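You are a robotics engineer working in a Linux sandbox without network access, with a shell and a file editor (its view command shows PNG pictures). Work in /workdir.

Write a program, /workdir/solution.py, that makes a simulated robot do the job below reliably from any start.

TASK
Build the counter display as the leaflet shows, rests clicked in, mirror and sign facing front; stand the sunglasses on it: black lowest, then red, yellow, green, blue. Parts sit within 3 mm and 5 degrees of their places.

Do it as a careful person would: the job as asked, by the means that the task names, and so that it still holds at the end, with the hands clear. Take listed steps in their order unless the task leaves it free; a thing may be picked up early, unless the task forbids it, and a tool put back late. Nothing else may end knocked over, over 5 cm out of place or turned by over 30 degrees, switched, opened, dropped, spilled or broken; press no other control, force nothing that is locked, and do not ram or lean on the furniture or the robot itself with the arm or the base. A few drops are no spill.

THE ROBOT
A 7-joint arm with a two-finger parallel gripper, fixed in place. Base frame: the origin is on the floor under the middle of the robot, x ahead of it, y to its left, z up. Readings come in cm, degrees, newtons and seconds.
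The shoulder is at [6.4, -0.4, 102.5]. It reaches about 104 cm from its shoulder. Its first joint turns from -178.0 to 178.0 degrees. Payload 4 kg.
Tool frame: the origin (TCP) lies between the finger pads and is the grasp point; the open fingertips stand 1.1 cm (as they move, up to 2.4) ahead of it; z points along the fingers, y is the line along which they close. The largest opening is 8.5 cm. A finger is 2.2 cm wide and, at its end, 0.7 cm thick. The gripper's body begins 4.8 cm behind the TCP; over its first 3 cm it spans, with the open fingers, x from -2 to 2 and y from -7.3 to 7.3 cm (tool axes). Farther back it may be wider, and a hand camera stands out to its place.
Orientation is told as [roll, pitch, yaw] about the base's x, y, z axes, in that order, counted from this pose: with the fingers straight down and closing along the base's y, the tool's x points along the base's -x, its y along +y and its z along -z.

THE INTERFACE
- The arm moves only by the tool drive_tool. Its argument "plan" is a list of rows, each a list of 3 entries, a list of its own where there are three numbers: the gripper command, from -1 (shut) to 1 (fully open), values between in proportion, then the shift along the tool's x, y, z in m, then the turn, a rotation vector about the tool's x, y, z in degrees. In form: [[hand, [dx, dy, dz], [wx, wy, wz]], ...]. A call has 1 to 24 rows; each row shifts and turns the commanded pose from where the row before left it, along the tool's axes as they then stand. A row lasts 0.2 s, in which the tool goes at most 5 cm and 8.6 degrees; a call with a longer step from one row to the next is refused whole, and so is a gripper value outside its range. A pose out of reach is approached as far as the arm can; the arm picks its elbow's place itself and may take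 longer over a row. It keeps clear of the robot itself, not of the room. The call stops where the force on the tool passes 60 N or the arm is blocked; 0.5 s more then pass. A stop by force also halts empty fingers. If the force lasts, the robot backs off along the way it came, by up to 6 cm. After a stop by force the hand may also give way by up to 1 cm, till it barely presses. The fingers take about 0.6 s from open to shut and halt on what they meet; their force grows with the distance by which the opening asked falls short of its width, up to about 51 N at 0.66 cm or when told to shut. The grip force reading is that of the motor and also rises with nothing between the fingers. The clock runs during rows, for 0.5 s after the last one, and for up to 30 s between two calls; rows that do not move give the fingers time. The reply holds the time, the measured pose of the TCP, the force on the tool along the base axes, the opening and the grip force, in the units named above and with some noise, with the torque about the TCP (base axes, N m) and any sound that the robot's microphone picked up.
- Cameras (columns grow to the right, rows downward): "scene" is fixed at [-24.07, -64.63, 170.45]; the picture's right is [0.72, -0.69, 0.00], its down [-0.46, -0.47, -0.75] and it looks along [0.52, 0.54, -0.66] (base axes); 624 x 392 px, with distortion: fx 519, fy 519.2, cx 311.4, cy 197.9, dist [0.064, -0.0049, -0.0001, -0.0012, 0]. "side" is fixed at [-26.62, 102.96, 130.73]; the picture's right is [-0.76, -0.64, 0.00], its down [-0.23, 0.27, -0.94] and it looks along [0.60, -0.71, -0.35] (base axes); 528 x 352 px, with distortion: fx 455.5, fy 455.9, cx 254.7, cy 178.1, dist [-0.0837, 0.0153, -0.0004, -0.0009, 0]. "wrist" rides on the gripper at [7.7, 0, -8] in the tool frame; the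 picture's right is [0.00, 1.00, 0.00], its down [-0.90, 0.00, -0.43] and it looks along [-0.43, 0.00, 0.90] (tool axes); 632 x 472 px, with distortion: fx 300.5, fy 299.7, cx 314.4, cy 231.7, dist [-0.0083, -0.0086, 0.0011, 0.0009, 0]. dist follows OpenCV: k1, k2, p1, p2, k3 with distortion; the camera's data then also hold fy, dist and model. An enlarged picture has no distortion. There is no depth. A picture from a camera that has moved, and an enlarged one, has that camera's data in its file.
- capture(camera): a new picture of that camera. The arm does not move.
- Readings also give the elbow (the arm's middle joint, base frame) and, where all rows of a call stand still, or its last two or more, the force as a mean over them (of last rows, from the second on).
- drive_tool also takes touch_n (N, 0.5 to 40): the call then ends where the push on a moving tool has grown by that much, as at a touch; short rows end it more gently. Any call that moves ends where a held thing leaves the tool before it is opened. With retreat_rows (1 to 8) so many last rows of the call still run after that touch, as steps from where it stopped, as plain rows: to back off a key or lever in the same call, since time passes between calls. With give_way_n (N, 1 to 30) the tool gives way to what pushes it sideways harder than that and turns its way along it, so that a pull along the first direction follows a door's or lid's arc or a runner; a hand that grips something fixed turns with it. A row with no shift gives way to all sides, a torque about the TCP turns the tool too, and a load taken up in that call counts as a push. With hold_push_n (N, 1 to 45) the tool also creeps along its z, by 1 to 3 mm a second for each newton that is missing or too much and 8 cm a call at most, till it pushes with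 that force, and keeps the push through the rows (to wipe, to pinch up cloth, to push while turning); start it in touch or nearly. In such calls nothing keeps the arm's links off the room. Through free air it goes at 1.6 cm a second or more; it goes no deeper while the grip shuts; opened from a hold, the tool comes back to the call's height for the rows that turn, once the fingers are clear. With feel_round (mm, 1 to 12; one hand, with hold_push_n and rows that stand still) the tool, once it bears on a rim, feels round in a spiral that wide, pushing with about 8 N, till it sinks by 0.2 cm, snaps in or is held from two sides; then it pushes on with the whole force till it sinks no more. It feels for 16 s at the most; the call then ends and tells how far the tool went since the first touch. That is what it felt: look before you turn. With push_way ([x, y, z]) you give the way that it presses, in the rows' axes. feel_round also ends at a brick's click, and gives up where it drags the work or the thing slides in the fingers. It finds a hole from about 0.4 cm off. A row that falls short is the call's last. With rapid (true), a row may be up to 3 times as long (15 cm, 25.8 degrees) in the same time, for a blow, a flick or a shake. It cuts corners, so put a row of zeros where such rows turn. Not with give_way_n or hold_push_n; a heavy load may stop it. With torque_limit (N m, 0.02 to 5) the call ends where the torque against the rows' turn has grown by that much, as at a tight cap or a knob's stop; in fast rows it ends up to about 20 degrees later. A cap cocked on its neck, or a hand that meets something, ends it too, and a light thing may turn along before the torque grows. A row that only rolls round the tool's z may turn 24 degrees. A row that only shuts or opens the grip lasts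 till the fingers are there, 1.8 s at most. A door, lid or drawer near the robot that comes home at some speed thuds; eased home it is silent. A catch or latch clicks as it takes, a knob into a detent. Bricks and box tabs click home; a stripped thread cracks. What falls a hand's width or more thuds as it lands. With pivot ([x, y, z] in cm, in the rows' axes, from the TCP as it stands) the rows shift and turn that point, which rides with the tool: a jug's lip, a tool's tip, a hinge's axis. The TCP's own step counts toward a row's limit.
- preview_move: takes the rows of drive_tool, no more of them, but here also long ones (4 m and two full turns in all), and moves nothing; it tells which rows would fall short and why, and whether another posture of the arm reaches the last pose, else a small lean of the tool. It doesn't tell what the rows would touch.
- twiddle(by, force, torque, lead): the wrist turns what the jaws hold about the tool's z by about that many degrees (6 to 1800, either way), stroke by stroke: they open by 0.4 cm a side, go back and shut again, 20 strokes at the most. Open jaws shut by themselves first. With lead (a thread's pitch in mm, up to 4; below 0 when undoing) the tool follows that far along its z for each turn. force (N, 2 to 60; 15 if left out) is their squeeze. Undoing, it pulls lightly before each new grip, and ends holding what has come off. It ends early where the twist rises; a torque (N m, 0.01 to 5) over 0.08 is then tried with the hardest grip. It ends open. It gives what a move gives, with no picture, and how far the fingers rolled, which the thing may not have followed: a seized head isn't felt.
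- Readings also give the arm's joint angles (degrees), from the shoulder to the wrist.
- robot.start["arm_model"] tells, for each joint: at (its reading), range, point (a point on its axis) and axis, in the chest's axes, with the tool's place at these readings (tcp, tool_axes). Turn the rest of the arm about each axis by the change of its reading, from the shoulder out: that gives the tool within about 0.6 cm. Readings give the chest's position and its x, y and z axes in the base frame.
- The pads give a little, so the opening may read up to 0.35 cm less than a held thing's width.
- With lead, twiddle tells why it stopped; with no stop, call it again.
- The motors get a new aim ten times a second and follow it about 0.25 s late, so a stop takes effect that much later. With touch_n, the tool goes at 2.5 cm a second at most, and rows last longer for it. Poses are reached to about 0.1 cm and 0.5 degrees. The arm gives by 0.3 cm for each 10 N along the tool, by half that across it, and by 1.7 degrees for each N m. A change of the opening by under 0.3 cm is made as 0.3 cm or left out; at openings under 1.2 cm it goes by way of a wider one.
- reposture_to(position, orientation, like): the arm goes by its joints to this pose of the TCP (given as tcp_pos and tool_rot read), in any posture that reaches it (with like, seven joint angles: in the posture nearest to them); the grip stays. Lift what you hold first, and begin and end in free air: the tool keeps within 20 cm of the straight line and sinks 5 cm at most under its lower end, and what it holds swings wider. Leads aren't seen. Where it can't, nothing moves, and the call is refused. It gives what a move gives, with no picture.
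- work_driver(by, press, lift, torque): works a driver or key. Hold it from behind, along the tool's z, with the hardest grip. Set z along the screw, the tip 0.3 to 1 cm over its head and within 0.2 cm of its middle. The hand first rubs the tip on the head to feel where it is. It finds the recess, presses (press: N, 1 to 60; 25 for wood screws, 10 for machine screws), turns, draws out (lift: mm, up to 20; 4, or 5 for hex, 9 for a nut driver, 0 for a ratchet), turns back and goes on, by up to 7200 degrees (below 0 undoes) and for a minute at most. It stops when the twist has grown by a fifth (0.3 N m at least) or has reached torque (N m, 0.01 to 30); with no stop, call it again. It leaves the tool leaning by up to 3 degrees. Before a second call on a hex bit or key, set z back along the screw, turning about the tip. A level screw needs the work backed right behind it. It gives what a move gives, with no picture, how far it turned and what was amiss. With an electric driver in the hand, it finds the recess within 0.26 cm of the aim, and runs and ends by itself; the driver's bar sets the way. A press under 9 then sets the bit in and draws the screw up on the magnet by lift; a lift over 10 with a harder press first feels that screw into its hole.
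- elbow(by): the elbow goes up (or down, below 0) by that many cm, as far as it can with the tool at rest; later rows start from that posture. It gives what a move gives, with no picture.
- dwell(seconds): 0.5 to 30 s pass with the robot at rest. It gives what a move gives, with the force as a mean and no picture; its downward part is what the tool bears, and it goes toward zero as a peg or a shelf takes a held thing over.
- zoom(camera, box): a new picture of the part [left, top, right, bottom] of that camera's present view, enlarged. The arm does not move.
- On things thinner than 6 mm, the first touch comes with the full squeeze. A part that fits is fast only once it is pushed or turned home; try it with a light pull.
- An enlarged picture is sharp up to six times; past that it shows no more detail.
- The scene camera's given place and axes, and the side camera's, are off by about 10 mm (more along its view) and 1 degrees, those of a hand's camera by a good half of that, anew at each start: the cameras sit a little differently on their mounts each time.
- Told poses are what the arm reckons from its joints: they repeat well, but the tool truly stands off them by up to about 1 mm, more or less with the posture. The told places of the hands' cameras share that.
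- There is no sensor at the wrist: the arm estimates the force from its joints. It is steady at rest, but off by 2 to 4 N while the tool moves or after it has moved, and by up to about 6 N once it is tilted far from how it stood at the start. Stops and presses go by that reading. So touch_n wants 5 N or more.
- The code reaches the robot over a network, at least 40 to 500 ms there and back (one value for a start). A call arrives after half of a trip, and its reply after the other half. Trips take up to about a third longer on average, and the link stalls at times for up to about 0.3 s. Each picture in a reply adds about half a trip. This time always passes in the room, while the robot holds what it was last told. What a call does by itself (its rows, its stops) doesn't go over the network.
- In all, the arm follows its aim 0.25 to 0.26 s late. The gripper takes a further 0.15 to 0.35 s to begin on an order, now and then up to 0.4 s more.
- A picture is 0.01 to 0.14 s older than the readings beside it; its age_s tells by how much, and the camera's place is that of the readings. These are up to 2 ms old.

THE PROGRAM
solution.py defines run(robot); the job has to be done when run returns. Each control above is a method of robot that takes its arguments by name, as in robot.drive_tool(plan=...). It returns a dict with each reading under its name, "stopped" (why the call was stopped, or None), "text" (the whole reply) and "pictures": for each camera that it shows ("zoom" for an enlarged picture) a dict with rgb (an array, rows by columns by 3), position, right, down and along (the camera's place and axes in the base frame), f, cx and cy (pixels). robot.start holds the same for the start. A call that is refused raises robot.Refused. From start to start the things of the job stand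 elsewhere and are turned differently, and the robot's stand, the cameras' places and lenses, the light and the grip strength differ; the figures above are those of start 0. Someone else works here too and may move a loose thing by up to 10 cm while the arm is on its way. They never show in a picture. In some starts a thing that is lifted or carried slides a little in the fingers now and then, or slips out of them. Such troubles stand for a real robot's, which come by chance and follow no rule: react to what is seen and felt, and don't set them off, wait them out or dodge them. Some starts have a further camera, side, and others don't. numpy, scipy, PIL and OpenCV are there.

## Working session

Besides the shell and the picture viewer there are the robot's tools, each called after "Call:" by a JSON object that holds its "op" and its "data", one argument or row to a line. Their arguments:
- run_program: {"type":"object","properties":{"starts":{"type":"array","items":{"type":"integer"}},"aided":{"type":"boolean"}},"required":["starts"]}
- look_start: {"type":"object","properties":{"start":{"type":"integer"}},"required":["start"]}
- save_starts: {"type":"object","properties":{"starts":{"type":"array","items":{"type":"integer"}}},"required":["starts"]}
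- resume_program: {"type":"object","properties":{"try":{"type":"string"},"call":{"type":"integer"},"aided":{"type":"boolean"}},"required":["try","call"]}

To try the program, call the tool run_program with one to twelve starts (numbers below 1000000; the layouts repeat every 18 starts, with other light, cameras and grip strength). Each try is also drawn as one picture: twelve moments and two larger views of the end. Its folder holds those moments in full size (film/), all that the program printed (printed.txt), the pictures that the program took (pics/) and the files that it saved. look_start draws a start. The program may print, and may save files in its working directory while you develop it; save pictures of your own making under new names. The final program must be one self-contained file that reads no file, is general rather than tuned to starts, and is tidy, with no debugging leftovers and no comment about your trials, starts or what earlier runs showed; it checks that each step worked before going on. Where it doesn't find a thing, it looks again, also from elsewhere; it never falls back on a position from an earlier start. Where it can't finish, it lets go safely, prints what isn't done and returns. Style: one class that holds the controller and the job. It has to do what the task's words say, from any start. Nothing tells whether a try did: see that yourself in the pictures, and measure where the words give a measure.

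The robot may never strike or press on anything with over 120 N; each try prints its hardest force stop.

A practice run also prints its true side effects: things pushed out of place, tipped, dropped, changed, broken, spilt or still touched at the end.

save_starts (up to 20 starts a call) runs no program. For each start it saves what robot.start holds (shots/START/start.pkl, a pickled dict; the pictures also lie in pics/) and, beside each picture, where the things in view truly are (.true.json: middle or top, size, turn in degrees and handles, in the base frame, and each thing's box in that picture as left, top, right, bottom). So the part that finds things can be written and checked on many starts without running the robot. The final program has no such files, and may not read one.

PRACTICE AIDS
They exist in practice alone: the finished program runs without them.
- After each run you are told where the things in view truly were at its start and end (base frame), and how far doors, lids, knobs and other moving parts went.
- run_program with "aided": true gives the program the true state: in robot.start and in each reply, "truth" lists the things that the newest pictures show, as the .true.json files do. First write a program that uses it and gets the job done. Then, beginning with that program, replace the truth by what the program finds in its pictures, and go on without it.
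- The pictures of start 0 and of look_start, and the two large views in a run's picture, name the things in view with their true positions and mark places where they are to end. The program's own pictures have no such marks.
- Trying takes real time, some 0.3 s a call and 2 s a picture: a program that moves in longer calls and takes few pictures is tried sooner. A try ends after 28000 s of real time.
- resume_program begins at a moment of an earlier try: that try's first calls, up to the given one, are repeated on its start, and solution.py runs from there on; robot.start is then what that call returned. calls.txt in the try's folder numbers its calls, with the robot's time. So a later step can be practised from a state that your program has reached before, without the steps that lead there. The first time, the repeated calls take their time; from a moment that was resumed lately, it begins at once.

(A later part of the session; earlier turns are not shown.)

```bash
cd /workdir && cat src/d_ctl.py
```

```text
# ---------------------------------------------------------------------------- the job


class DisplayBuilder:
    """Drives the arm, keeps track of the parts by sight, and builds the display."""

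    def __init__(self, robot):
        self.robot = robot
        self.heard = ""
        self.read(robot.start)
        self.opening = self.width
        self.arm = robot.start["arm_model"]
        self.chest = shift(*robot.start["chest position"])
        self.chest[:3, :3] = np.array(robot.start["chest axes"]).T
        points = apply(self.chest, self.arm["point"])
        self.shoulder = np.r_[points[0, :2], points[1, 2]]
        self.upper_arm = np.linalg.norm(points[3] - points[1])
        self.forearm = np.linalg.norm(points[5] - points[3])
        self.hand_length = np.linalg.norm(apply(self.chest, self.arm["tcp"]) - points[5])
        self.cameras = {name: Record(name=name, told=camera_pose(picture), mount=np.eye(4), wood=None,
                                     f=picture["f"], centre=np.array([picture["cx"], picture["cy"]]),
                                     size=np.array(picture["rgb"].shape[1::-1]))
                        for name, picture in robot.start["pictures"].items()}
        self.wrist = self.cameras.pop("wrist")
        self.wrist_seat = inverse(self.tool) @ self.wrist.told
        self.tray, self.base = Record(shape=TRAY, pose=None), Record(shape=BASE, pose=None)
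        self.room = np.zeros((0, 4, 4))
        self.parts = []
        for name, number in PLACES:
            colour = GLASSES_ORDER[number] if name == "glasses" else None
            shape = Record(**vars(KINDS[name].shape))
            if colour:
                shape.tint, shape.body = TINTS[colour], TINTS[colour] + shape.body
            self.parts.append(Record(name=name, colour=colour, kind=KINDS[name], shape=shape,
                                     pose=None, last=None, hunch=None, place=None, sits=False, clicked=False,
                                     failed=[]))
        self.held = None
        self.built = {}
        self.doubt = None
        self.random = np.random.default_rng(0)

    # ------------------------------------------------------------------------ the arm

    def read(self, reply):
        """Takes over the readings of a reply. Out of contact, the tool is where it is aimed."""
        self.tool = shift(*reply["tcp_pos"])
        self.tool[:3, :3] = Rotation.from_euler("xyz", reply["tool_rot"], degrees=True).as_matrix()
        self.aim = self.tool = self.tool @ DOWN
        self.width = reply["width"]
        self.force = np.array(reply["force"])
        self.joints = np.array(reply["joint angles"])
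        self.elbow = np.array(reply["elbow"])
        self.stopped = reply.get("stopped")
        lines = reply.get("text", "").splitlines()
        self.fell_short = any(line.startswith("out of reach") for line in lines)
        self.heard += " ".join(line for line in lines if line.startswith("heard"))

    def posture(self, poses):
        """For tool poses, with the elbow up: the room left before the arm's limits (negative
        where it can't get there), the wrist's bend and the last joint's angle."""
        poses = np.array(poses)
        way = poses[:, :3, 2]
        span = poses[:, :3, 3] - self.hand_length * way - self.shoulder
        length = np.linalg.norm(span, axis=1, keepdims=True)
        ahead = span / length
        up = (0, 0, 1) - ahead * ahead[:, 2:]
        up /= np.linalg.norm(up, axis=1, keepdims=True)
        near = (length ** 2 + self.upper_arm ** 2 - self.forearm ** 2) / (2 * length)
        elbow = near * ahead + np.sqrt(np.maximum(self.upper_arm ** 2 - near ** 2, 0)) * up
        forward = (elbow * span)[:, :2].sum(1) / np.linalg.norm(span[:, :2], axis=1)
        forearm = span - elbow
        forearm /= np.linalg.norm(forearm, axis=1, keepdims=True)
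        bend = np.degrees(np.arccos(np.clip((forearm * way).sum(1), -1, 1)))
        roll = np.degrees(np.arctan2((forearm * poses[:, :3, 1]).sum(1),
                                     (forearm * poses[:, :3, 0]).sum(1)))
        room = np.min([self.upper_arm + self.forearm - 0.7 - length[:, 0], length[:, 0] - 27,
                       (112 - bend) / 2, (bend - 12) / 2, forward - 3], axis=0)
        return room, bend, roll

    def eased(self, pose):
        """The pose, leaned about the TCP just enough to be in reach."""
        if self.posture([pose])[0][0] >= 0:
            return pose
        out = pose[:3, 3] - self.shoulder
        axis = np.cross(out, (0, 0, 1)) / np.linalg.norm(out[:2])
        angles = np.radians(sorted(np.arange(-40, 60, 0.5), key=abs))
        poses = np.tile(pose, (len(angles), 1, 1))
        poses[:, :3, :3] = Rotation.from_rotvec(angles[:, None] * axis).as_matrix() @ pose[:3, :3]
        too_flat = poses[:, 2, 2] > max(pose[2, 2], -0.5) + 1e-6
        return poses[np.argmax(np.minimum(self.posture(poses)[0], 0) - 100 * too_flat)]

    def run_rows(self, poses, **guards):
        """Leads the tool through the poses, one row each. Tells whether it went all the way."""
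        grip = float(np.clip(self.opening / 4.25 - 1, -1, 1))
        poses = list(poses) + [poses[-1]]
        for first in range(0, len(poses), 24):
            batch = poses[first:first + 24]
            steps = [inverse(a) @ b for a, b in zip([self.aim] + batch, batch)]
            plan = [[grip, (step[:3, 3] / 100).tolist(), np.degrees(rotation_vector(step)).tolist()]
                    for step in steps]
            self.read(self.robot.drive_tool(plan=plan, **guards))
            if self.stopped or self.fell_short:
                return False
            if first + 24 < len(poses):
                self.aim = batch[-1]
        return True

    def follow(self, path, pace=4.0, **guards):
        """Goes along a path of poses at this pace (cm a row), starting and ending gently."""
        path = [self.aim] + list(path)
        costs = [max(distance, angle / 1.8) for distance, angle in map(difference, path, path[1:])]
        marks = np.r_[0, np.cumsum(costs)]
        stops, done = [], 0.0
        while done < marks[-1] - 1e-6 or not stops:
            done = min(marks[-1], done + min(pace, 1.2 + done, 0.8 + (marks[-1] - done) / 2))
            stops.append(done)
        poses = []
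        for stop in stops:
            index = int(np.clip(np.searchsorted(marks, stop) - 1, 0, len(costs) - 1))
            share = (stop - marks[index]) / costs[index] if costs[index] > 1e-9 else 1.0
            start, end = path[index], path[index + 1]
            pose = start @ spin(rotation_vector(inverse(start) @ end) * share)
            pose[:3, 3] = start[:3, 3] + (end[:3, 3] - start[:3, 3]) * share
            poses.append(pose)
        return self.run_rows(poses, **guards)

    def settle(self, pose):
        """Takes out what is left between the tool and a pose that it has been sent to."""
        for _ in range(2):
            distance, angle = difference(self.tool, pose)
            if distance < 0.07 and angle < 0.3:
                break
            self.follow([pose], pace=1.0)

    def set_opening(self, opening):
        aim, self.opening = self.aim, opening
        if self.run_rows([aim]):
            self.aim = aim

    def joints_for(self, pose):
        """Joint angles that put the tool at this pose with the elbow up."""
        span = pose[:3, 3] - self.hand_length * pose[:3, 2] - self.shoulder
        _, bend, roll = self.posture([pose])
        length, a, b = np.linalg.norm(span), self.upper_arm, self.forearm
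        lift = np.arccos(span[2] / length) - np.arccos((a * a + length ** 2 - b * b) / (2 * a * length))
        fold = np.pi - np.arccos((a * a + b * b - length ** 2) / (2 * a * b))
        return np.array([np.degrees(np.arctan2(span[1], span[0])), np.degrees(lift), 0,
                         np.degrees(fold), 0, bend[0], np.clip(roll[0], -170, 170)])

    def straighten(self, pose):
        """Goes to an upright pose in free air with the elbow up and the wrist unwound."""
        angles = Rotation.from_matrix((pose @ DOWN)[:3, :3]).as_euler("xyz", degrees=True)
        try:
            self.read(self.robot.reposture_to(position=pose[:3, 3].tolist(), orientation=angles.tolist(),
                                              like=self.joints_for(pose).tolist()))
        except self.robot.Refused:
            self.travel(pose)

    def raise_elbow(self):
        """The elbow sags to one side as the hand turns; this brings it back up."""
        sag = self.shoulder[2] + self.upper_arm * np.cos(np.radians(self.joints_for(self.tool)[1])) - self.elbow[2]
        if sag > 2.5:
            with contextlib.suppress(self.robot.Refused):
                self.read(self.robot.elbow(by=float(sag)))

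    def lift(self, height, **guards):
        return self.follow([self.eased(shift(0, 0, height) @ self.aim)], **guards)

    def unload(self, free):
        """Backs off until the tool bears no more than it did in free air."""
        for _ in range(4):
            load = self.force[2] - free[2]
            if load < 3.5:
                break
            self.lift((load - 1) / 24, pace=0.5)

    # ------------------------------------------------------------------------ the room

    def pose_of(self, thing):
        """A thing's pose is kept in the tool's frame while it is held."""
        return self.tool @ thing.pose if thing is self.held else thing.pose

    def put(self, thing, pose):
        thing.pose = inverse(self.tool) @ pose if thing is self.held else pose

    def things(self, *without):
        """All things whose place is known, but for some."""
        return [thing for thing in [self.tray, self.base] + self.parts
                if thing.pose is not None and all(thing is not other for other in without)]

    def solids(self, *without):
        return np.concatenate([self.room] + [self.pose_of(thing) @ thing.shape.solids
                                             for thing in self.things(*without)])

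    def gaps(self, poses, limit=2.0):
        """How far the hand, and what it holds, would be from everything else at these poses."""
        body = hand_boxes(max(self.width, self.opening))
        if self.held:
            body = np.concatenate([body, self.held.pose @ self.held.shape.solids])
        return clearance(np.array(poses)[:, None] @ body, self.solids(self.held), limit)

    def route(self, goal, height, back):
        """A path to the goal: up to a height, drawn back toward the robot, across, and down."""
        corners = [self.aim]
        for pose in (self.aim, goal):
            if height or back:
                corners.append(shift(-back, 0, max(height - pose[2, 3], 0)) @ pose)
        corners.append(goal)
        best = None
        for extra in (0, 1, -1):
            path = []
            for index, (start, end) in enumerate(zip(corners, corners[1:])):
                turns = extra if index == len(corners) // 2 - 1 else 0
                distance, angle = difference(start, end)
                count = int(max(distance / 1.5, (angle + 360 * abs(turns)) / 5)) + 1
                path += glide(start, end, np.arange(1, count + 1) / count, turns)
            path = [self.eased(pose) for pose in path[:-1]] + [goal]
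            roll = np.unwrap(np.r_[self.joints[6], self.posture([self.aim] + path)[2]], period=360)[1:]
            strain = np.abs(np.diff(roll)).sum() + 3 * max(abs(roll[-1]) - 165, 0)
            strain += 1000 * (np.abs(roll[1:]).max() > max(200, abs(roll[0]) + 5))
            if best is None or strain < best[0]:
                best = strain, path
            if strain < 120:
                break
        return best[1]

    def travel(self, goal):
        """Goes to the goal by the shortest of some routes that keeps clear of the room."""
        ends = self.gaps([self.aim, goal])
        floor = (goal if self.tray.pose is None else self.tray.pose)[2, 3]
        low = max(self.aim[2, 3], goal[2, 3])
        choices = [(0, 0)] + sorted(((max(low, floor + 10) + rise, back) for rise in (0, 4, 9, 15, 22, 30)
                                     for back in (0, 6, 14)), key=lambda choice: choice[0] + 0.7 * choice[1])
        best = None
        for height, back in choices:
            path = self.route(goal, height, back)
            points = np.array(path)[:, :3, 3]
            wanted = np.minimum(ends[0] + 0.15 * np.linalg.norm(points - self.aim[:3, 3], axis=1),
                                ends[1] + 0.15 * np.linalg.norm(points - goal[:3, 3], axis=1))
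            spare = (self.gaps(path) - np.minimum(wanted - 0.15, 1.8)).min()
            spare = min(spare, self.posture(path)[0].min() + 0.5)
            if best is None or spare > best[0]:
                best = spare, path
            if spare >= 0:
                break
        arrived = self.follow(best[1])
        if arrived and ends[1] > 1:
            self.raise_elbow()
        if arrived and max(np.divide(difference(self.tool, goal), (0.3, 1.0))) > 1:
            arrived = self.follow([goal])
        return arrived

    # ------------------------------------------------------------------------ looking

    def look(self, points=None, margin=1.0, camera=None):
        """A picture, from the hand's camera if no other is named, enlarged to these points."""
        camera = camera or self.wrist
        body = self.tool @ grown(hand_boxes(self.width), 0.15)
        if camera is self.wrist:
            place, body = self.tool @ self.wrist_seat, body[:13]
        else:
            joints = [self.shoulder - (0, 0, 30), self.shoulder, self.elbow,
                      apply(self.tool, (0, 0, -self.hand_length))]
            place = camera.told
            body = np.concatenate([body] + [beam(*ends, 5.5) for ends in zip(joints, joints[1:])])
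        size = camera.size
        low, extent = np.zeros(2), size.astype(float)
        if points is not None:
            pixels, depth = project(Record(pose=place @ camera.mount, **vars(camera)), np.reshape(points, (-1, 3)))
            border = (margin * camera.f / depth)[:, None]
            first = np.clip((pixels - border).min(0), 0, size)
            last = np.clip((pixels + border).max(0), 0, size)
            extent = size * np.clip(((last - first) / size).max(), 0.18, 1)
            low = np.clip((first + last - extent) / 2, 0, size - extent)
        box = np.r_[low, low + extent].round().astype(int).tolist()
        return make_view(self.robot.zoom(camera=camera.name, box=box)["pictures"]["zoom"], camera, body)
```

```bash
cd /workdir && sed -n 1,430p src/e_job.py
```

```text
    def look_from(self, target, extent, distance, heading, lean, earlier=()):
        """Takes the camera to a free place at this distance from a point, with about this lean of
        the tool but not that of an earlier view, and pictures a box of this half size round the point."""
        sight = np.radians(7)
        spot = self.wrist_seat[:3, 3] + distance * np.array([-np.sin(sight), 0, np.cos(sight)])
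        changes = sorted(itertools.product(range(-40, 41, 5), repeat=2), key=np.linalg.norm)
        poses = np.array([turn("x", lean[0] + a) @ turn("y", lean[1] + b) @ turn("z", heading) @ DOWN
                          for a, b in changes])
        poses[:, :3, 3] = target - poses[:, :3, :3] @ spot
        merit = np.minimum(self.posture(poses)[0], 1) + self.gaps(poses, 3)
        for view in earlier:
            merit -= 0.3 * ((poses @ self.wrist_seat)[:, :3, 2] @ view.told[:3, 2] > np.cos(np.radians(20)))
        self.travel(poses[np.argmax(merit.round(1))])
        return self.look(target + CORNERS[:, :3] * extent)

    def look_round(self, spot, extent, distance):
        """Pictures of a spot from three sides."""
        heading, views = 90 * round(attitude(self.aim)[1] / 90), []
        for lean in ((22, -5), (0, -32), (-22, -5)):
            views.append(self.look_from(spot, extent, distance, heading, lean, views))
        return views

    def overview(self):
        """Pictures of the whole tray, each zone from two sides."""
        zones = (((-2, -31, 1), (19, 12, 2), 36, -270, (-8, 5)), ((0, 0, 2), (16, 12, 1), 40, -270, (-15, -10)),
                 ((-2, -31, 1), (19, 12, 2), 36, -180, (5, -22)), ((-2, 29, 1), (19, 13, 1), 36, -180, (0, -25)),
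                 ((-3, 29, 1), (20, 13, 1), 36, -90, (8, 12)), ((0, 0, 2), (16, 12, 1), 40, -90, (15, -10)))
        return [self.look_from(apply(self.tray.pose, target), *rest) for target, *rest in zones]

    def outline(self, thing, pose):
        return (pose @ thing.shape.solids @ CORNERS.T)[:, :3].swapaxes(1, 2).reshape(-1, 3)

    def look_at(self, part, *poses, margin=1.5, camera=None):
        """A picture enlarged to the part at these poses."""
        return self.look(np.concatenate([self.outline(part, pose) for pose in poses]), margin, camera)

    def steadied(self, view, play, reach, *without):
        """Corrects a fixed camera's pose by the things whose places are known. Gives the fit."""
        shapes = [moved(thing.shape, thing.pose) for thing in self.things(self.held, *without)]
        cover = np.concatenate([self.room] + [self.pose_of(thing) @ thing.shape.solids for thing in without])
        found = fit([view], shapes, np.eye(4), stiffness(play, view.pose), cover, reach)
        view.pose = inverse(found.pose) @ view.pose
        return found

    def far_views(self, part, *poses):
        """Pictures of a part from those fixed cameras that can make out its surroundings."""
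        views = [self.look_at(part, *poses, margin=5, camera=camera) for camera in self.cameras.values()]
        fits = [self.steadied(view, (0.15, 0.15, 0.1, 0.01, 0.01, 0.05), 0.4, part) for view in views]
        return [view for view, found in zip(views, fits) if found.support > 0.3 and found.count > 100]

    # ------------------------------------------------------------------------ the survey

    def set_kit(self, base, tray):
        """Takes over the poses of the base and the tray, with the parts in their holders."""
        self.base.pose, self.tray.pose = levelled(base), levelled(tray)
        self.room = self.tray.pose @ SURROUNDINGS
        for name, known in KINDS.items():
            for part, home in zip([part for part in self.parts if part.name == name], known.homes):
                part.pose = self.tray.pose @ home

    def find_base(self):
        """Looks for the base from high up, from one place after another. Gives the view."""
        height = self.shoulder[2] + 10
        self.lift(max(height + 4 - self.tool[2, 3], 0))
        self.straighten(shift(46, 10, height + 3) @ turn("z", -180) @ DOWN)
        for x, y in ((52, 10), (52, -12), (52, 32), (62, 10), (42, 20)):
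            self.travel(self.eased(shift(x, y, height) @ turn("z", -180) @ turn("y", 20) @ DOWN))
            view = self.look()
            prior = stiffness([3, 3, 3, 0.3, 0.3, 5])
            fits = [fit([view], [BASE], guess, prior, self.room, 1.5)
                    for guess in base_guesses(view)]
            best = max(fits, key=lambda found: found.support, default=None)
            if best and best.support > 0.5:
                self.set_kit(best.pose, best.pose)
                return view
        return None

    def learn_colour(self, views):
        """Notes how the tray's wood looks to the camera of these views."""
        grid = apply(self.tray.pose, list(itertools.product(range(-16, 16), range(-39, 40), [0])))
        colours = np.concatenate([colours_at(view, grid[visible(view, grid, self.solids())]) for view in views])
        views[0].camera.wood = np.median(tones(colours), axis=0) if len(colours) > 100 else None

    def align(self, views, things, reaches, rise, tries=1):
        """Finds the true seat of the hand's camera together with the pose of the kit, from several
        first guesses if asked. Gives the share of the edges that is borne out."""
        frame, cover = self.base.pose, self.solids(*things)
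        shapes = [moved(thing.shape, inverse(frame) @ thing.pose) for thing in things]
        draws = np.r_[np.zeros((1, 3)), np.random.default_rng(0).normal(0, 0.9, (tries - 1, 3))]
        results = [calibrate(views, shapes, shift(*draw) @ frame, cover, self.wrist.mount, reaches, rise)
                   for draw in draws]
        pose, self.wrist.mount, support = max(results, key=lambda result: result[2])
        for view in views:
            view.pose = view.told @ self.wrist.mount
        self.set_kit(pose, pose @ inverse(frame) @ self.tray.pose)
        return support

    def feel_base(self):
        """Takes the kit's height from a light touch of the shut fingertips on the base."""
        self.opening = 0.0
        spot = self.base.pose @ BASE_SEAT @ shift(-4, 0, tip_ahead(0)) @ turn("z", -90) @ DOWN
        self.travel(shift(0, 0, 2.5) @ spot)
        for _ in range(4):
            height = self.tool[2, 3]
            self.follow([shift(0, 0, -2.5) @ spot], pace=0.4, touch_n=7)
            if height - self.tool[2, 3] < 0.15:
                break
        rise = shift(0, 0, self.tool[2, 3] - spot[2, 3])
        self.set_kit(rise @ self.base.pose, rise @ self.tray.pose)
        self.lift(4)

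    def set_up_camera(self, camera):
        """Finds a fixed camera's true pose. Tells whether the camera can be used."""
        view = self.look(self.outline(self.tray, self.tray.pose), 4, camera)
        self.learn_colour([view])
        if camera.wood is None:
            return False
        pans = [spin(np.radians([tilt, pan, 0])) for tilt, pan in itertools.product(np.arange(-3.5, 3.6, 0.35), repeat=2)]
        view.pose = view.told @ pans[np.argmax(agreement(view, pans, self.things(), self.solids))]
        for reach in (1.5, 0.7):
            found = self.steadied(view, (1, 1, 1.5, 0.5, 0.5, 1), reach)
            self.learn_colour([view])
        camera.mount = inverse(view.told) @ view.pose
        return found.support > 0.3 and camera.wood is not None

    def survey(self):
        """Finds the kit, learns its colour and the cameras' true poses, and finds the parts.
        Tells whether the pictures agree with all that."""
        self.wrist.mount, self.wrist.wood = np.eye(4), None
        first = self.find_base()
        if first is None:
            return False
        views, sides = self.overview() + [first], self.parts[:2]
        for tries in (8, 1):
            self.learn_colour(views)
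            self.align(views, [self.base, self.tray] + sides, (2.0, 1.2, 0.6, 0.3), 3, tries)
        self.feel_base()
        self.align(views, [self.base], (0.6, 0.3), 0.003)
        play = stiffness((1, 1, 0.01, 0.01, 0.01, 2))
        self.set_kit(self.base.pose, fit(views, [TRAY], self.tray.pose, play, self.solids(self.tray), 1.0).pose)
        support = self.align(views, [self.base, self.tray], (0.3, 0.15, 0.1), 0.003)
        self.take_stock(views[:-1])
        self.lift(18)
        if support < 0.45 or sum(part.pose is None for part in self.parts) > 4:
            return False
        self.cameras = {name: camera for name, camera in self.cameras.items() if self.set_up_camera(camera)}
        return True

    # ------------------------------------------------------------------------ keeping track

    def sighting(self, views, part, pose, play, reach=0.5):
        """Fits a part to the pictures near a pose; play counts along level axes."""
        prior, solids = level_stiffness(play, part.shape, pose), self.solids(part)
        return best_of(fit(views, [part.shape], pose, prior, solids, distance) for distance in (reach, 0.2))

    def borne_out(self, part, found, least=0.33):
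        return found.support > least and found.weakest > part.kind.sure * found.support and found.count >= 20

    def refit(self, views, part, pose, reach=0.5):
        """Fits a part that stands or lies near a pose. A shelf may be the other way round."""
        tilt = 1.5 if part.name in ("glasses", "mirror", "sign") else 0.5
        ways = 1 if part.name != "shelf" else 2 if pose[2, 2] > 0.995 else 4
        return max((self.sighting(views, part, guess, (0.4, 0.4, 0.08, 0.5, tilt, 3), reach)
                    for guess in flipped(part.shape, pose)[:ways]), key=evidence)

    def recognise(self, views, part, poses, reach=0.5, least=0.33):
        """Takes the part to be near one of these poses if the pictures bear that out."""
        finds = [self.refit(views, part, pose, reach) for pose in poses]
        finds = [found for found in finds if self.borne_out(part, found, least)]
        if finds:
            part.pose = best_of(finds).pose
        return bool(finds)

    def in_view(self, views, part, pose):
        """Tells whether the pictures would show most of the part at this pose."""
        points = np.concatenate([apply(pose @ box, INNER) for box in part.shape.solids])
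        return np.any([visible(view, points, self.solids(part)) for view in views], 0).mean() > 0.65

    def free_homes(self, part):
        others = [other.pose for other in self.parts
                  if other.name == part.name and other.pose is not None and other is not self.held]
        homes = [self.tray.pose @ home for home in part.kind.homes]
        return [home for home in homes if all(difference(home, pose)[0] > 1 for pose in others)]

    def lose(self, part):
        """Notes that it is no longer known where a part is."""
        self.doubt = self.outline(part, self.pose_of(part)).mean(0)
        self.built.pop(part.place, None)
        part.last, part.pose, part.place, part.failed = self.pose_of(part), None, None, []
        if part is self.held:
            self.held = None

    def take_stock(self, views):
        """Checks where the loose parts are, and searches the pictures for those that are not."""
        loose = [part for part in self.parts if part.place is None and part is not self.held]
        for part in [part for part in loose if part.pose is not None and self.in_view(views, part, part.pose)
                     and not self.recognise(views, part, [part.pose], least=0.4)]:
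            self.lose(part)
        for part in loose:
            if part.pose is None:
                self.recognise(views, part, self.free_homes(part), least=0.45)
        for sort in dict.fromkeys((part.name, part.colour) for part in loose):
            missing = [part for part in loose if (part.name, part.colour) == sort and part.pose is None]
            if missing:
                self.search(views, missing)
        self.doubt = None

    def find_parts(self, views):
        """Takes stock, and looks closely at what may be a part that has fallen or leans.
        Tells whether all parts are found."""
        for part in self.parts:
            part.hunch = None
        self.track_group(views, self.things(self.held))
        self.take_stock(views)
        for part in [part for part in self.parts if part.hunch is not None]:
            part.pose = None
            self.search(self.look_round(self.outline(part, part.hunch).mean(0), (9, 9, 4), 24), [part])
        return all(part.pose is not None for part in self.parts)

    def clear_doubt(self):
        """Looks round the place where something has gone amiss, and then all over the tray and
        the display if need be."""
        spot = np.r_[self.doubt[:2], self.tray.pose[2, 3] + 2]
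        self.lift(5)
        views = self.look_round(spot, (14, 17, 2), 32)
        if not self.find_parts(views):
            self.find_parts(views + self.overview())
        if self.built and abs(apply(inverse(self.base.pose), spot)[1]) < 18:
            self.inspect()

    def leaning(self, views, part, poses):
        """Fits of a part that may lean any way, from these first guesses."""
        return [self.sighting(views, part, pose, (0.6, 0.6, 0.6, 6, 6, 6), 0.8) for pose in poses]

    def improved(self, views, part, found):
        """A fit, or a clearly better one with the part raised, tilted, rolled or turned over."""
        shape = part.shape
        for _ in range(3):
            ways = flipped(shape, found.pose)
            poses = [shift(0, 0, 0.4) @ found.pose @ about(shape.pivot, turn(axis, angle))
                     for axis in "xyz" for angle in (-18, 18)]
            poses += [pose @ about(shape.spine, turn("y", angle)) for pose in ways[:2] for angle in (-80, -45, 45, 80)]
            best = max(self.leaning(views, part, poses + ways), key=evidence)
            if evidence(best) < evidence(found) + 0.05 * found.count:
                break
            found = best
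        return found

    def search(self, views, missing):
        """Looks for parts of one sort that lie flat on the tray or the base and, unless they show
        beyond doubt, for those that lean. The likeliest pose of those is kept as a hunch."""
        part, shape, tried = missing[0], missing[0].shape, np.zeros((0, 4, 4))
        views = [unexplained(view, self.things(self.held), self.solids()) for view in views]
        finds = [] if part.hunch is None else self.leaning(views, part, flipped(shape, part.hunch))
        for floor, below in ((self.tray.pose, [self.tray]), (self.base.pose @ BASE_SEAT, [self.tray, self.base])):
            standing = self.solids(*below)[len(self.room):]
            finds += [self.sighting(views, part, guess, (0.6, 0.6, 0.08, 0.3, 0.3, 8), 0.6)
                      for stance in part.kind.stances
                      for guess in flat_guesses(views, floor, shape, stance, standing, len(missing) + 3)]
            if self.adopt(views, missing, finds, 0.66):
                return
        for least in (0.6, 0.5, 0, 0):
            guesses = loose_guesses(views, self.tray.pose, shape, np.concatenate([self.solids(), tried]))
            if not len(tried):
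                part.hunch = guesses[0]
            tried = np.concatenate([tried, grown(guesses[0] @ shape.solids, 0.5)])
            finds += self.leaning(views, part, [pose for guess in guesses for pose in flipped(shape, guess)])
            finds.sort(key=evidence)
            finds[-2:] = [self.improved(views, part, found) for found in finds[-2:]]
            if self.adopt(views, missing, finds, least):
                part.hunch = part.pose
                return

    def credible(self, views, part, found):
        """Tells whether a fit shows a part that isn't known yet and that rests on something."""
        others = [other.pose @ other.shape.solids for other in self.things(self.tray, self.base, self.held)
                  if other.place is None or other.name == part.name]
        filled = filling(views, part.shape, found.pose, self.solids(self.tray)[len(self.room):])
        body = (found.pose @ part.shape.solids)[None]
        return (filled > 0.45 and self.borne_out(part, found, max(1.2 - filled, 0.45))
                and clearance(body, np.concatenate(others + [self.room]))[0] > -0.4
                and clearance(body, self.solids())[0] < 0.7)

    def adopt(self, views, missing, finds, least):
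        """Takes the best finds for the missing parts, and tells whether none is missing any more."""
        for found in sorted(finds, key=evidence, reverse=True):
            if missing and found.support > least and self.credible(views, missing[-1], found):
                part = missing.pop()
                part.pose = self.right_way_round(views, part, self.improved(views, part, found).pose)
        return not missing

    def right_way_round(self, views, part, pose):
        """The outlines of the sign and the mirror don't tell their fronts from their backs. They are
        taken not to have swapped ends in falling, and the sign's front is told by its colour."""
        def teal_in_front(pose):
            solids, total = np.concatenate([self.solids(part), pose @ part.shape.solids]), 0.0
            for view, side in itertools.product(views, (-1, 1)):
                points = apply(pose, list(itertools.product([0.16 * side], range(-6, 7), (0.5, 1.7, 2.9))))
                total -= side * (tint_at(view, points[visible(view, points, solids)], TINTS["teal"]) - 0.35).sum()
            return total

        if part.name not in ("sign", "mirror"):
            return pose
        last = self.tray.pose if part.last is None else part.last
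        ways = flipped(part.shape, pose)[:2 if part.name == "mirror" else 4]
        return max((way for way in ways if way[:3, 1] @ last[:3, 1] >= 0), key=teal_in_front)

    def track_group(self, views, members):
        """Fits things that stand level and move as one to the pictures. Tells whether they are seen."""
        frame = members[0].pose
        shapes = [moved(member.shape, inverse(frame) @ member.pose) for member in members]
        cover = self.solids(*members)
        near, wide = (stiffness((play, play, 0.06, 0.03, 0.03, 1.5 * play)) for play in (0.25, 1.5))
        found = fit(views, shapes, frame, near, cover, 0.5)
        if found.support < 0.62:
            finds = [found, fit(views, shapes, frame, wide, cover, 2.0)]
            finds += [fit(views, shapes, found.pose @ shift(x, y), near, cover, 0.4)
                      for x, y in ((0, 0.6), (0, -0.6), (0.6, 0), (-0.6, 0))]
            best = best_of(finds)
            found = best if best.support > found.support + 0.05 else found
        if found.support < 0.4 or found.count < 30:
            return False
        for member in members:
            member.pose = levelled(found.pose) @ inverse(frame) @ member.pose
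        return True

    def track_display(self, view, hosts, without):
        """Fits the base with all that stands on it to a picture, and then the hosts one by one."""
        if self.track_group([view], [self.base] + [part for part in self.built.values() if part is not without]):
            for host in hosts:
                found = fit([view], [host.shape], host.pose, stiffness(host.kind.slack), self.solids(host), 0.3)
                if found.support > 0.4:
                    host.pose = found.pose

    def track_held(self, views):
        """Fits the held part to the pictures: it may have slid along the pads or turned between them."""
        part, pose, solids = self.held, self.pose_of(self.held), self.solids(self.held)
        give = 3 if part.name == "glasses" else 1
        tight, loose, wide = (
            stiffness((slide, 0.06 * give, slide / 2, 0.7 * give, twisting, 0.7 * give), inverse(part.pose))
            for slide, twisting in ((0.07, 1), (0.6, 5), (1.5, 10)))
        found = fit(views, [part.shape], pose, tight, solids, 0.3)
        slid = fit(views, [part.shape], pose, loose, solids, 1.0)
        if slid.support > found.support + 0.04:
            found = slid
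        if found.support < 0.4:
            far = hunt(views, part.shape, pose, wide, solids)
            if far.support > found.support + 0.15 and self.borne_out(part, far, 0.5):
                found = far
        if found.support < 0.3 or found.count < 20:
            return False
        self.put(part, found.pose)
        return True

    # ------------------------------------------------------------------------ planning

    def hosts(self, place):
        """The parts that carry the part of this place."""
        name, number = place
        if name in ("rest", "glasses"):
            return [self.built["shelf", number]]
        return [self.built["side", side] for side in (0, 1)] if name in ("shelf", "mirror") else []

    def seat(self, place):
        """Where the part of this place belongs."""
        name, number = place
        if name == "side":
            return self.base.pose @ BASE_SEAT @ shift(0.9, (8.2, -8.2)[number], -1.1)
        if name == "sign":
            return self.base.pose @ BASE_SEAT @ shift(-13.4, 0, -1.1)
        if name in ("rest", "glasses"):
            return self.hosts(place)[0].pose @ shift(-0.1 if name == "rest" else -0.55, 0, 0.9)
        point = (12, 0, 14.8) if name == "mirror" else (STEP_RUN * number - 10.6, 0, STEP_RISE * number + 2.7)
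        left, right = (apply(side.pose, point) for side in self.hosts(place))
        return shift(*(left + right) / 2) @ turn("z", np.degrees(np.arctan2(*(left - right)[:2] * (-1, 1))))

    def tool_for(self, part, grip, tilt, placing):
        """The tool's pose in the part's frame. A part that is set in tilts with the hand; one that
        is taken tilts as far as its holder lets it, and the pads make up the rest."""
        if placing:
            return about((0, 0, part.kind.nose), turn("y", -tilt)) @ grip.pose
        play = min(tilt, part.kind.play)
        return turn("y", -play) @ about(grip.contact, turn("y", play - tilt)) @ grip.pose

    def righted(self, grip, tilt):
        """Where a tilted hand, with the grip loosened, has pushed the part upright."""
        return shift(0.2 * (tilt > 3)) @ about(grip.contact, turn("y", -tilt)) @ grip.pose

    def access(self, part, pose, tilts=(0,), placing=False):
        """For each grip of the part at this pose: what it costs to have the hand there
        (infinite where it can't be), and the tilt to use."""
        known, obstacles = part.kind, self.solids(part)
        choices = list(itertools.product(known.grips, tilts))
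        tools = pose @ np.array([self.tool_for(part, *choice, placing) for choice in choices])
        pushed = placing and part.name == "mirror"
        last = pose @ np.array([self.righted(*choice) for choice in choices]) if pushed else tools
        rise = known.entry + 0.5 if placing else known.lift
        poses = np.stack([tools, shift(0, 0, rise) @ tools, last, last @ shift(0, 0, -2)], 1)
        room, _, roll = (value.reshape(-1, 4) for value in self.posture(poses.reshape(-1, 4, 4)))
        costs = (np.tile(np.subtract(tilts, tilts[0]), len(known.grips)) ** 2 / (30 if placing else 12)
                 + np.maximum(1 - room[:, :2].min(1), 0) + np.maximum(np.abs(roll[:, 0]) - 160, 0) / 8)
        costs[(room[:, :2].min(1) < 0) | (tools[:, 2, 2] > 0.02)] = np.inf
        costs += 40 * np.maximum(tools[:, 2, 2] + 0.2, 0)
        wrists = tools[:, :2, 3] - (self.hand_length + 5) * tools[:, :2, 2] - self.shoulder[:2]
        costs += np.maximum(30 - np.linalg.norm(wrists, axis=1), 0) / 2
        sizes = np.array([(grip.width, grip.play if placing else grip.spread) for grip, _ in choices])
        for width, extra in np.unique(sizes, axis=0):
            chosen = (sizes == (width, extra)).all(1) & np.isfinite(costs)
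            if chosen.any():
                bodies = poses[chosen].reshape(-1, 1, 4, 4) @ hand_boxes(width + extra)
                fingers, rest = (clearance(body, obstacles, 0.8).reshape(-1, 4).min(1)
                                 for body in (bodies[:, :4], bodies[:, 4:]))
                shut = clearance(tools[chosen, None] @ hand_boxes(width)[:4], obstacles, 0.8)
                costs[chosen] += np.where((fingers < 0.03) | (rest < 0.15) | (shut < 0.02), np.inf,
                                          15 * np.maximum(0.25 - np.minimum(fingers, shut + 0.1), 0) + 25 * (0.8 - rest) ** 2)
        costs = costs.reshape(len(known.grips), -1)
        return costs.min(1), np.array(tilts)[costs.argmin(1)]

    def stages(self, part):
        """Ways to set a part down to grip it anew: the pose in which it is let go, and the one in
        which it ends. It can go into a holder, onto a free spot or over the end of a ledge; a shelf
        can also be let go on a slant, to drop upright."""
        known, solids = part.kind, self.solids(part)
        obstacles = solids[solids[:, 2, 3] + np.abs(solids[:, 2, :3]).sum(1) > self.tray.pose[2, 3] + 0.2]
        middle = (0.6 * (part.name == "side"), 0, 0)
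        poses = [home @ about(middle, turn("z", flip)) for home in self.free_homes(part)
                 for flip in ((0, 180) if part.name in ("rest", "side") else (0,))]
        for ledge, flip, stance in itertools.product(LEDGES, (0, 180), known.stances):
            pose = self.tray.pose @ ledge @ turn("z", flip) @ stance
            if part.name != "rest" and clearance((shift(0, 0, 0.3) @ pose @ part.shape.solids)[None], obstacles)[0] > 0:
```

```bash
cd /workdir && sed -n 431,860p src/e_job.py
```

```text
                poses.append(pose)
        spots = [self.tray.pose @ shift(x, y, 0) for x in range(-15, 10, 3) for y in (25, 29, 33)]
        spots.sort(key=lambda spot: difference(spot, self.tray.pose @ shift(-3, 29))[0])
        drops = []
        for yaw, stance in itertools.product(range(0, 360, 45), known.stances):
            lying = np.array(spots) @ turn("z", yaw) @ stance
            gaps = clearance(lying[:, None] @ part.shape.solids, obstacles, 4.0)
            if gaps.max() > 0.5:
                pose = lying[np.argmax(gaps.round(1))]
                drops.append((shift(0, 0, 0.25) @ pose, pose))
                if part.name == "shelf" and stance[2, 2] > 0.9:
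                    drops += [(pose @ about((1.5 * side, 0, 0), turn("y", 50 * side)), pose) for side in (-1, 1)]
        return [(pose, pose) for pose in poses] + drops

    def blocked(self, place, part):
        """Tells whether another loose part lies where this one is to go."""
        body = shift(0, 0, 0.5) @ self.seat(place) @ part.shape.solids
        return any(clearance(body[None], other.pose @ other.shape.solids)[0] < -0.1
                   for other in self.things(self.tray, self.base, part) if other.place is None)

    def plan(self, part, place, staged):
        """The first move of the cheapest way to bring a part to its place, or None."""
        known = part.kind
        own = np.array([grip.cost + 6 * sum(grip is other for other in part.failed) for grip in known.grips])
        taking, pick_tilts = self.access(part, part.pose, known.pick_tilts if part.pose[2, 2] > 0.9 else (0,))
        placing, place_tilts = self.access(part, self.seat(place), known.place_tilts, True)
        if self.blocked(place, part):
            placing += np.inf
        stages = self.stages(part) if staged else []
        setting = np.array([placing + [0 if grip.final else 25 for grip in known.grips]]
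                           + [self.access(part, pose, placing=True)[0] for pose, _ in stages])
        onward = np.r_[0, np.full(len(stages), np.inf)]
        if stages:
            retaking = np.array([self.access(part, pose)[0] for _, pose in stages])
            for _ in range(3):
                onward[1:] = ((own + retaking[:, None] + setting).min(2) + 12 + onward).min(1)
        totals = own + taking + setting + onward[:, None]
        index, grip = np.unravel_index(np.argmin(totals), totals.shape)
        if not np.isfinite(totals[index, grip]):
            return None
        move = Record(part=part, grip=known.grips[grip], cost=totals[index, grip], pick_tilt=pick_tilts[grip],
                      place=place, place_tilt=place_tilts[grip])
        if index:
            move.place, move.place_tilt, (move.stage, move.outcome) = None, 0, stages[index - 1]
        return move

    def in_the_way(self, part):
        """Tells whether a part reaches into the room that the display takes."""
        room = self.base.pose @ boxes((-14.5, 14.5, -10, 10, 0, 30))
        return clearance((part.pose @ part.shape.solids)[None], room)[0] < 0

    def improvise(self, part):
        """Adds to the usual grips some that can take the part where it lies."""
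        usual = KINDS[part.name]
        downward = [grip for grip in usual.grips if (part.pose @ grip.pose)[2, 2] < 0]
        part.kind = altered(usual, grips=varied(downward or usual.grips, usual.shape, self.random))
        costs = self.access(part, part.pose)[0]
        part.kind.grips = usual.grips + [part.kind.grips[index] for index in np.argsort(costs)[:30]]

    def choose(self, place):
        """The best next move toward filling a place: straight there if that can be done well, else by
        way of a stage. A part that has fallen onto the display comes first, since the next one might
        shut it in."""
        name, number = place
        parts = [self.built[place]] if place in self.built else [
            part for part in self.parts if part.name == name and part.place is None
            and part.pose is not None and part.colour in (None, GLASSES_ORDER[number])]
        fallen = [part for part in parts if self.in_the_way(part)]
        for group, way in itertools.product((fallen, parts), ("straight", "staged", "improvised")):
            for part in group if way == "improvised" else ():
                self.improvise(part)
            moves = [move for move in (self.plan(part, place, way != "straight") for part in group) if move]
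            best = min(moves, key=lambda move: move.cost, default=None)
            if best and (way != "straight" or best.grip.final):
                return best
        return None

    # ------------------------------------------------------------------------ handling

    def approach(self, move):
        """Brings the open fingers round the part, as long as it is seen to be where it was. A hand
        that closes upward would see the part edge on, so it looks from higher up."""
        part, grip, expected = move.part, move.grip, move.part.pose
        hold = self.tool_for(part, grip, move.pick_tilt, False)
        edge_on = abs((expected @ hold)[2, 1]) > 0.8
        self.opening = grip.width + grip.spread
        if not self.travel(self.eased(shift(0, 0, 9 * edge_on) @ expected @ hold @ shift(0, 0, -5.5))):
            self.doubt = self.tool[:3, 3]
            return False
        if not self.recognise([self.look_at(part, expected)], part, [expected], 0.7):
            self.doubt = part.pose[:3, 3]
            part.failed.append(grip)
            return False
        if max(np.divide(difference(expected, part.pose), (0.6, 5))) > 1:
            return False
        goal, free = part.pose @ hold, self.force
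        if edge_on:
            self.travel(self.eased(goal @ shift(0, 0, -5.5)))
        if self.follow([self.eased(goal @ shift(0, 0, -back)) for back in (4.5, 2.5, 0)], pace=0.8, touch_n=9):
            self.settle(goal)
        self.unload(free)
        if difference(self.tool, goal)[0] < 0.45 and (edge_on or self.in_place(part)):
            return True
        self.back_off(move)
        return False

    def in_place(self, part):
        """Tells whether a part that lies free is still between the fingers."""
        if any(difference(part.pose, self.tray.pose @ home)[0] < 1 for home in part.kind.homes) or part.place:
            return True
        expected = part.pose
        return (self.recognise([self.look_at(part, expected)], part, [expected])
                and max(np.divide(difference(expected, part.pose), (0.5, 5))) < 1)

    def pick(self, move):
        """Takes the part and draws it clear. Tells whether it is in the hand."""
        part, grip = move.part, move.grip
        if not self.approach(move):
            return False
        move.origin = part.pose
        if grip.sink:
            self.follow([self.aim @ shift(0, 0, grip.sink)], pace=0.3, touch_n=6)
        self.set_opening(0.0)
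        if 0.5 * grip.width < self.width < 1.2 * grip.width + 0.15:
            self.take_over(part, grip)
            if self.draw_out(part):
                return True
        self.release(grip.width + min(grip.spread, 1.1))
        self.back_off(move)
        return False

    def draw_out(self, part):
        """Draws the held part clear of where it stood, rocking it if it sticks."""
        top = self.tool[2, 3] + part.kind.lift
        for rock in (0, 4, -8, 8, -8, 8, -8):
            raised = shift(0, 0, min(top - self.tool[2, 3], 0.5 if rock else np.inf)) @ self.aim
            self.follow([self.eased(raised @ turn("y", rock))], pace=0.5, touch_n=14)
            if self.tool[2, 3] > top - 0.4 or self.hand_empty():
                return True
        return False

    def back_off(self, move):
        """Gives up a grip that has not worked."""
        move.part.failed.append(move.grip)
        self.doubt = move.part.pose[:3, 3]
        self.withdraw()

    def hand_empty(self):
        return self.width < 0.12

    def take_over(self, part, grip):
        """Counts the part as held: flat between the pads, and along them where it was seen."""
        offset = untwist(inverse(self.tool) @ self.pose_of(part) @ grip.pose)
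        self.held, part.pose = part, twist(offset * (1, 0, 1, 0, 1, 0)) @ inverse(grip.pose)
        self.built.pop(part.place, None)
        part.place = None

    def release(self, opening):
        part = self.held
        if part:
            pose, self.held = self.pose_of(part), None
            self.put(part, pose)
        self.set_opening(opening)

    def withdraw(self):
        """Draws the open fingers back along themselves."""
        self.follow([self.eased(self.aim @ shift(0, 0, -back)) for back in (2.5, 5)], pace=0.8, touch_n=12)

    def goal_of(self, move):
        return self.seat(move.place) if move.place else move.stage

    def carry_pose(self, move, height):
        """The tool's pose with the held part at this height over its goal."""
        tilt = about((0, 0, move.part.kind.nose), turn("y", -move.place_tilt))
        return shift(0, 0, height) @ self.goal_of(move) @ tilt @ inverse(move.part.pose)

    def height_left(self, move):
        return self.tool[2, 3] - self.carry_pose(move, 0)[2, 3]

    def line_up(self, move, heights):
        """Brings the held part over its goal, by sight of both. Tells whether that has worked."""
        part = move.part
        for height in heights:
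            if self.hand_empty() or (not self.travel(self.eased(self.carry_pose(move, part.kind.entry + height)))
                                     and self.stopped):
                return False
            views = [self.look_at(part, self.pose_of(part), self.goal_of(move), margin=2 + height)]
            if move.place:
                self.track_display(views[0], self.hosts(move.place), part)
            seen = self.track_held(views + self.far_views(part, self.pose_of(part), self.goal_of(move)))
        return seen

    def hover(self, move, aside=np.eye(4)):
        """Brings the part just over its seat, or beside it. Gives the force in free air."""
        pose, free = aside @ self.carry_pose(move, move.part.kind.entry + 0.5), self.force
        if not self.follow([pose], pace=0.6, touch_n=8):
            return free
        self.settle(pose)
        return self.force

    def touch_down(self, move, aside=np.eye(4)):
        self.follow([aside @ self.carry_pose(move, -0.25)], pace=0.3, touch_n=7)

    def lower(self, move):
        """Lowers the part until it bears on something, and feels for its seat if it is not in it yet.
        Tells whether it is in, and gives the force in free air."""
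        free, caught = self.hover(move), move.part.kind.caught
        self.touch_down(move)
        if self.height_left(move) > caught and not self.hand_empty() and "snap" not in self.heard:
            self.run_rows([self.aim] * 3, hold_push_n=9, feel_round=3.5, push_way=(-self.aim[2, :3]).tolist())
        return -0.5 < self.height_left(move) < caught or "snap" in self.heard, free

    def thread(self, move):
        """Sets the mirror on the posts just behind their slots, slides it along itself until its
        notches drop over them, and draws it forward into the slots, the end farther from the hand
        first. Tells whether it is in, and gives the force in free air."""
        goal, near = self.goal_of(move), np.copysign(1, move.grip.contact[1])
        lead = about((0, 8.2 * near, 1.4), turn("x", 0.5 * near) @ turn("z", -0.3 * near))
        aside = goal @ shift(0.55) @ lead @ inverse(goal)
        free = self.hover(move, aside)
        self.touch_down(move, aside)
        if self.height_left(move) > 3.1:
            self.wipe(goal[:3, 1], [0.1] * 6 + [-0.1] * 12, 0.8)
        if self.height_left(move) > 3.1:
            return False, free
        return self.height_left(move) < 1.7 or self.wipe(goal[:3, 0], [-0.1] * 18, 0.17), free

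    def wipe(self, way, steps, enough):
        """Bears down lightly on the mirror and slides it step by step, following it down where it
        drops. Tells whether both of its ends have sunk enough."""
        def ends():
            return apply(self.pose_of(self.held), [(0, -8.2, 1.4), (0, 8.2, 1.4)])[:, 2]

        self.lift(-0.3, pace=0.3)
        start, level = ends(), self.tool[2, 3]
        for step in steps:
            self.run_rows([shift(*step * way) @ self.aim])
            while level - self.tool[2, 3] > 0.1 and (start - ends()).min() < 1.2:
                drop, level = level - self.tool[2, 3], self.tool[2, 3]
                self.lift(-drop, pace=0.3)
            if (start - ends()).min() > enough or self.hand_empty():
                return not self.hand_empty()
        return False

    def press(self, free, limit):
        """Presses down, harder and harder, until something clicks."""
        for _ in range(8):
            load = self.force[2] - free[2]
            if "snap" in self.heard or load > limit - 3:
                break
            self.lift(-min(0.6, (limit - load) / 24), pace=0.3)
        return "snap" in self.heard

    def set_upright(self, move):
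        """Loosens the grip so that the part slides home, and pushes it upright if it went in tilted."""
        part, grip, tilt = move.part, move.grip, move.place_tilt
        contact = apply(self.pose_of(part), grip.contact)
        push = apply(self.goal_of(move) @ shift(0.2), grip.contact) - contact
        self.release(grip.width + grip.play)
        if tilt > 3 and move.place == ("mirror", 0):
            self.follow([self.eased(shift(*push[:2], 0) @ self.aim)], pace=0.3, touch_n=8)
            self.follow([self.eased(shift(-0.3, 0, 2.3) @ self.aim)], pace=0.6)
        self.put(part, self.goal_of(move))

    def insert(self, move):
        """Sets the held part into its place or on its stage, and lets go of it once it is in."""
        part, self.heard = move.part, ""
        for attempt in range(6):
            if not self.line_up(move, (2.2, 0.6)[attempt % 2:]):
                if self.hand_empty():
                    return False
                self.lift(1.5, pace=0.5)
                continue
            inside, free = self.thread(move) if move.place == ("mirror", 0) else self.lower(move)
            if self.hand_empty():
                return False
            if inside:
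                if move.place and part.name == "rest":
                    part.clicked = self.press(free, 42)
                self.unload(free)
                self.set_upright(move)
                self.withdraw()
                return True
            self.unload(free)
            self.lift(part.kind.entry + 0.6 - self.height_left(move), pace=0.5)
        return False

    def put_back(self, move):
        """Sets the held part down where it was taken from."""
        move.place, move.place_tilt = None, move.pick_tilt
        move.stage = move.outcome = move.origin
        if not self.insert(move) and not self.hand_empty():
            self.follow([self.carry_pose(move, 0)], pace=0.3, touch_n=7)
            self.set_upright(move)
            self.withdraw()
        move.part.failed.append(move.grip)

    def carry_out(self, move):
        """Makes a move. Tells whether it has brought the part into a place on the display."""
        part = move.part
        if not self.pick(move):
            return False
        if not self.insert(move) and not self.hand_empty():
            self.put_back(move)
        if self.held:
            self.lose(part)
            self.set_opening(3.0)
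        elif move.place:
            self.built[move.place], part.place, part.sits = part, move.place, False
        else:
            part.pose, self.doubt = move.outcome, move.outcome[:3, 3]
        return part.place is not None

    def push_home(self, part):
        """Presses a rest that stands in its socket with the shut fingertips until it clicks."""
        tips = self.pose_of(part) @ shift(-0.5, 0, 1.9 + tip_ahead(0))
        self.opening = 0.0
        choices = [tips @ turn("z", heading) @ DOWN for heading in (180, 0)]
        goal = max(choices, key=lambda pose: self.gaps([shift(0, 0, 3) @ pose])[0])
        self.travel(shift(0, 0, 3) @ goal)
        self.heard, free = "", self.force
        self.follow([shift(0, 0, -0.3) @ goal], pace=0.4, touch_n=8)
        part.clicked = self.press(free, 54)
        self.unload(free)
        self.lift(4)

    def seated(self, place, views, thorough=False):
        """Tells whether the pictures show the part of this place in its seat; None if they don't
        show it at all."""
        part, seat = self.built[place], self.seat(place)
        finds = [self.sighting(views, part, shift(0, 0, rise) @ seat, (0.3, 0.3, 0.25, 2, 2, 2))
                 for rise in (0, 0.7 * part.kind.entry)]
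        if thorough:
            finds.append(hunt(views, part.shape, seat, level_stiffness((0.8, 0.8, 0.8, 5, 12, 5), part.shape, seat),
                              self.solids(part)))
        found = best_of(finds)
        if not self.borne_out(part, found):
            return None
        part.pose = found.pose
        middle = part.shape.edges.reshape(-1, 3).mean(0)
        distance = np.linalg.norm(apply(found.pose, middle) - apply(seat, middle))
        if distance > 0.28 or difference(found.pose, seat)[1] > 4.5:
            return False
        part.pose = fit(views, [part.shape], seat, stiffness(part.kind.slack), self.solids(part), 0.3).pose
        return True

    def check(self, place):
        """Looks at a part that has just been set in, from more sides if in doubt, and presses a rest
        that has not clicked."""
        part = self.built[place]
        view = self.look_at(part, part.pose, margin=3)
        self.track_display(view, self.hosts(place), part)
        verdict = self.seated(place, [view] + self.far_views(part, part.pose))
        if not verdict:
            points = self.outline(part, self.seat(place))
            views = self.look_round(points.mean(0), np.ptp(points, axis=0) / 2 + 2, 22)
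            verdict = self.seated(place, views + self.far_views(part, part.pose), True)
        if verdict is None:
            self.lose(part)
        elif verdict and part.name == "rest" and not part.clicked:
            self.push_home(part)
        part.sits = bool(verdict)
        return part.sits

    # ------------------------------------------------------------------------ the job

    def inspect(self):
        """Looks over the parts that stand loosely on the display: they may have been knocked since."""
        views = self.look_round(apply(self.base.pose, (0, 0, 12)), (15, 10, 12), 36)
        self.track_display(views[1], [], None)
        carriers = [host.place for place in self.built for host in self.hosts(place)]
        for place in [place for place in self.built if place[0] != "rest" and place not in carriers]:
            if not self.seated(place, views):
                self.check(place)

    def open_places(self):
        return [place for place in PLACES if place not in self.built or not self.built[place].sits]

    def fill(self):
        """Fills the open places in their order, with as many tries as it takes, within reason.
        Tells whether there is a part in each."""
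        tries = dict.fromkeys(PLACES, 12)
        while True:
            while self.doubt is not None:
                self.clear_doubt()
            place = next((place for place in self.open_places() if tries[place] > 0 or place not in self.built), None)
            if place is None or tries[place] <= 0:
                return place is None
            move = self.choose(place)
            tries[place] -= 1 if move else 4
            if move is None:
                self.find_parts(self.overview())
            elif self.carry_out(move):
                self.check(place)

    def build(self):
        """Does the job, as far as it can be done."""
        if not any(self.survey() for _ in range(3)):
            return
        for _ in range(3):
            if not self.fill():
                return
            self.inspect()
            if not self.open_places():
                return

    def finish(self):
        """Sets down what may still be in the hand, and draws the hand clear of the work."""
        if self.held:
            self.lift(self.tray.pose[2, 3] - self.tool[2, 3], pace=0.5, touch_n=7)
            self.release(self.width + 0.85)
            self.withdraw()
        if self.tray.pose is not None:
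            self.travel(self.eased(self.tray.pose @ shift(-8, 0, 40) @ turn("z", attitude(self.aim)[1]) @ DOWN))


def run(robot):
    builder = DisplayBuilder(robot)
    try:
        builder.build()
    except robot.Refused as refusal:
        print("The robot refused a move:", refusal)
    builder.finish()
    undone = builder.open_places()
    if undone:
        print("Not done:", ", ".join(f"{name} {number + 1}" for name, number in undone))
```

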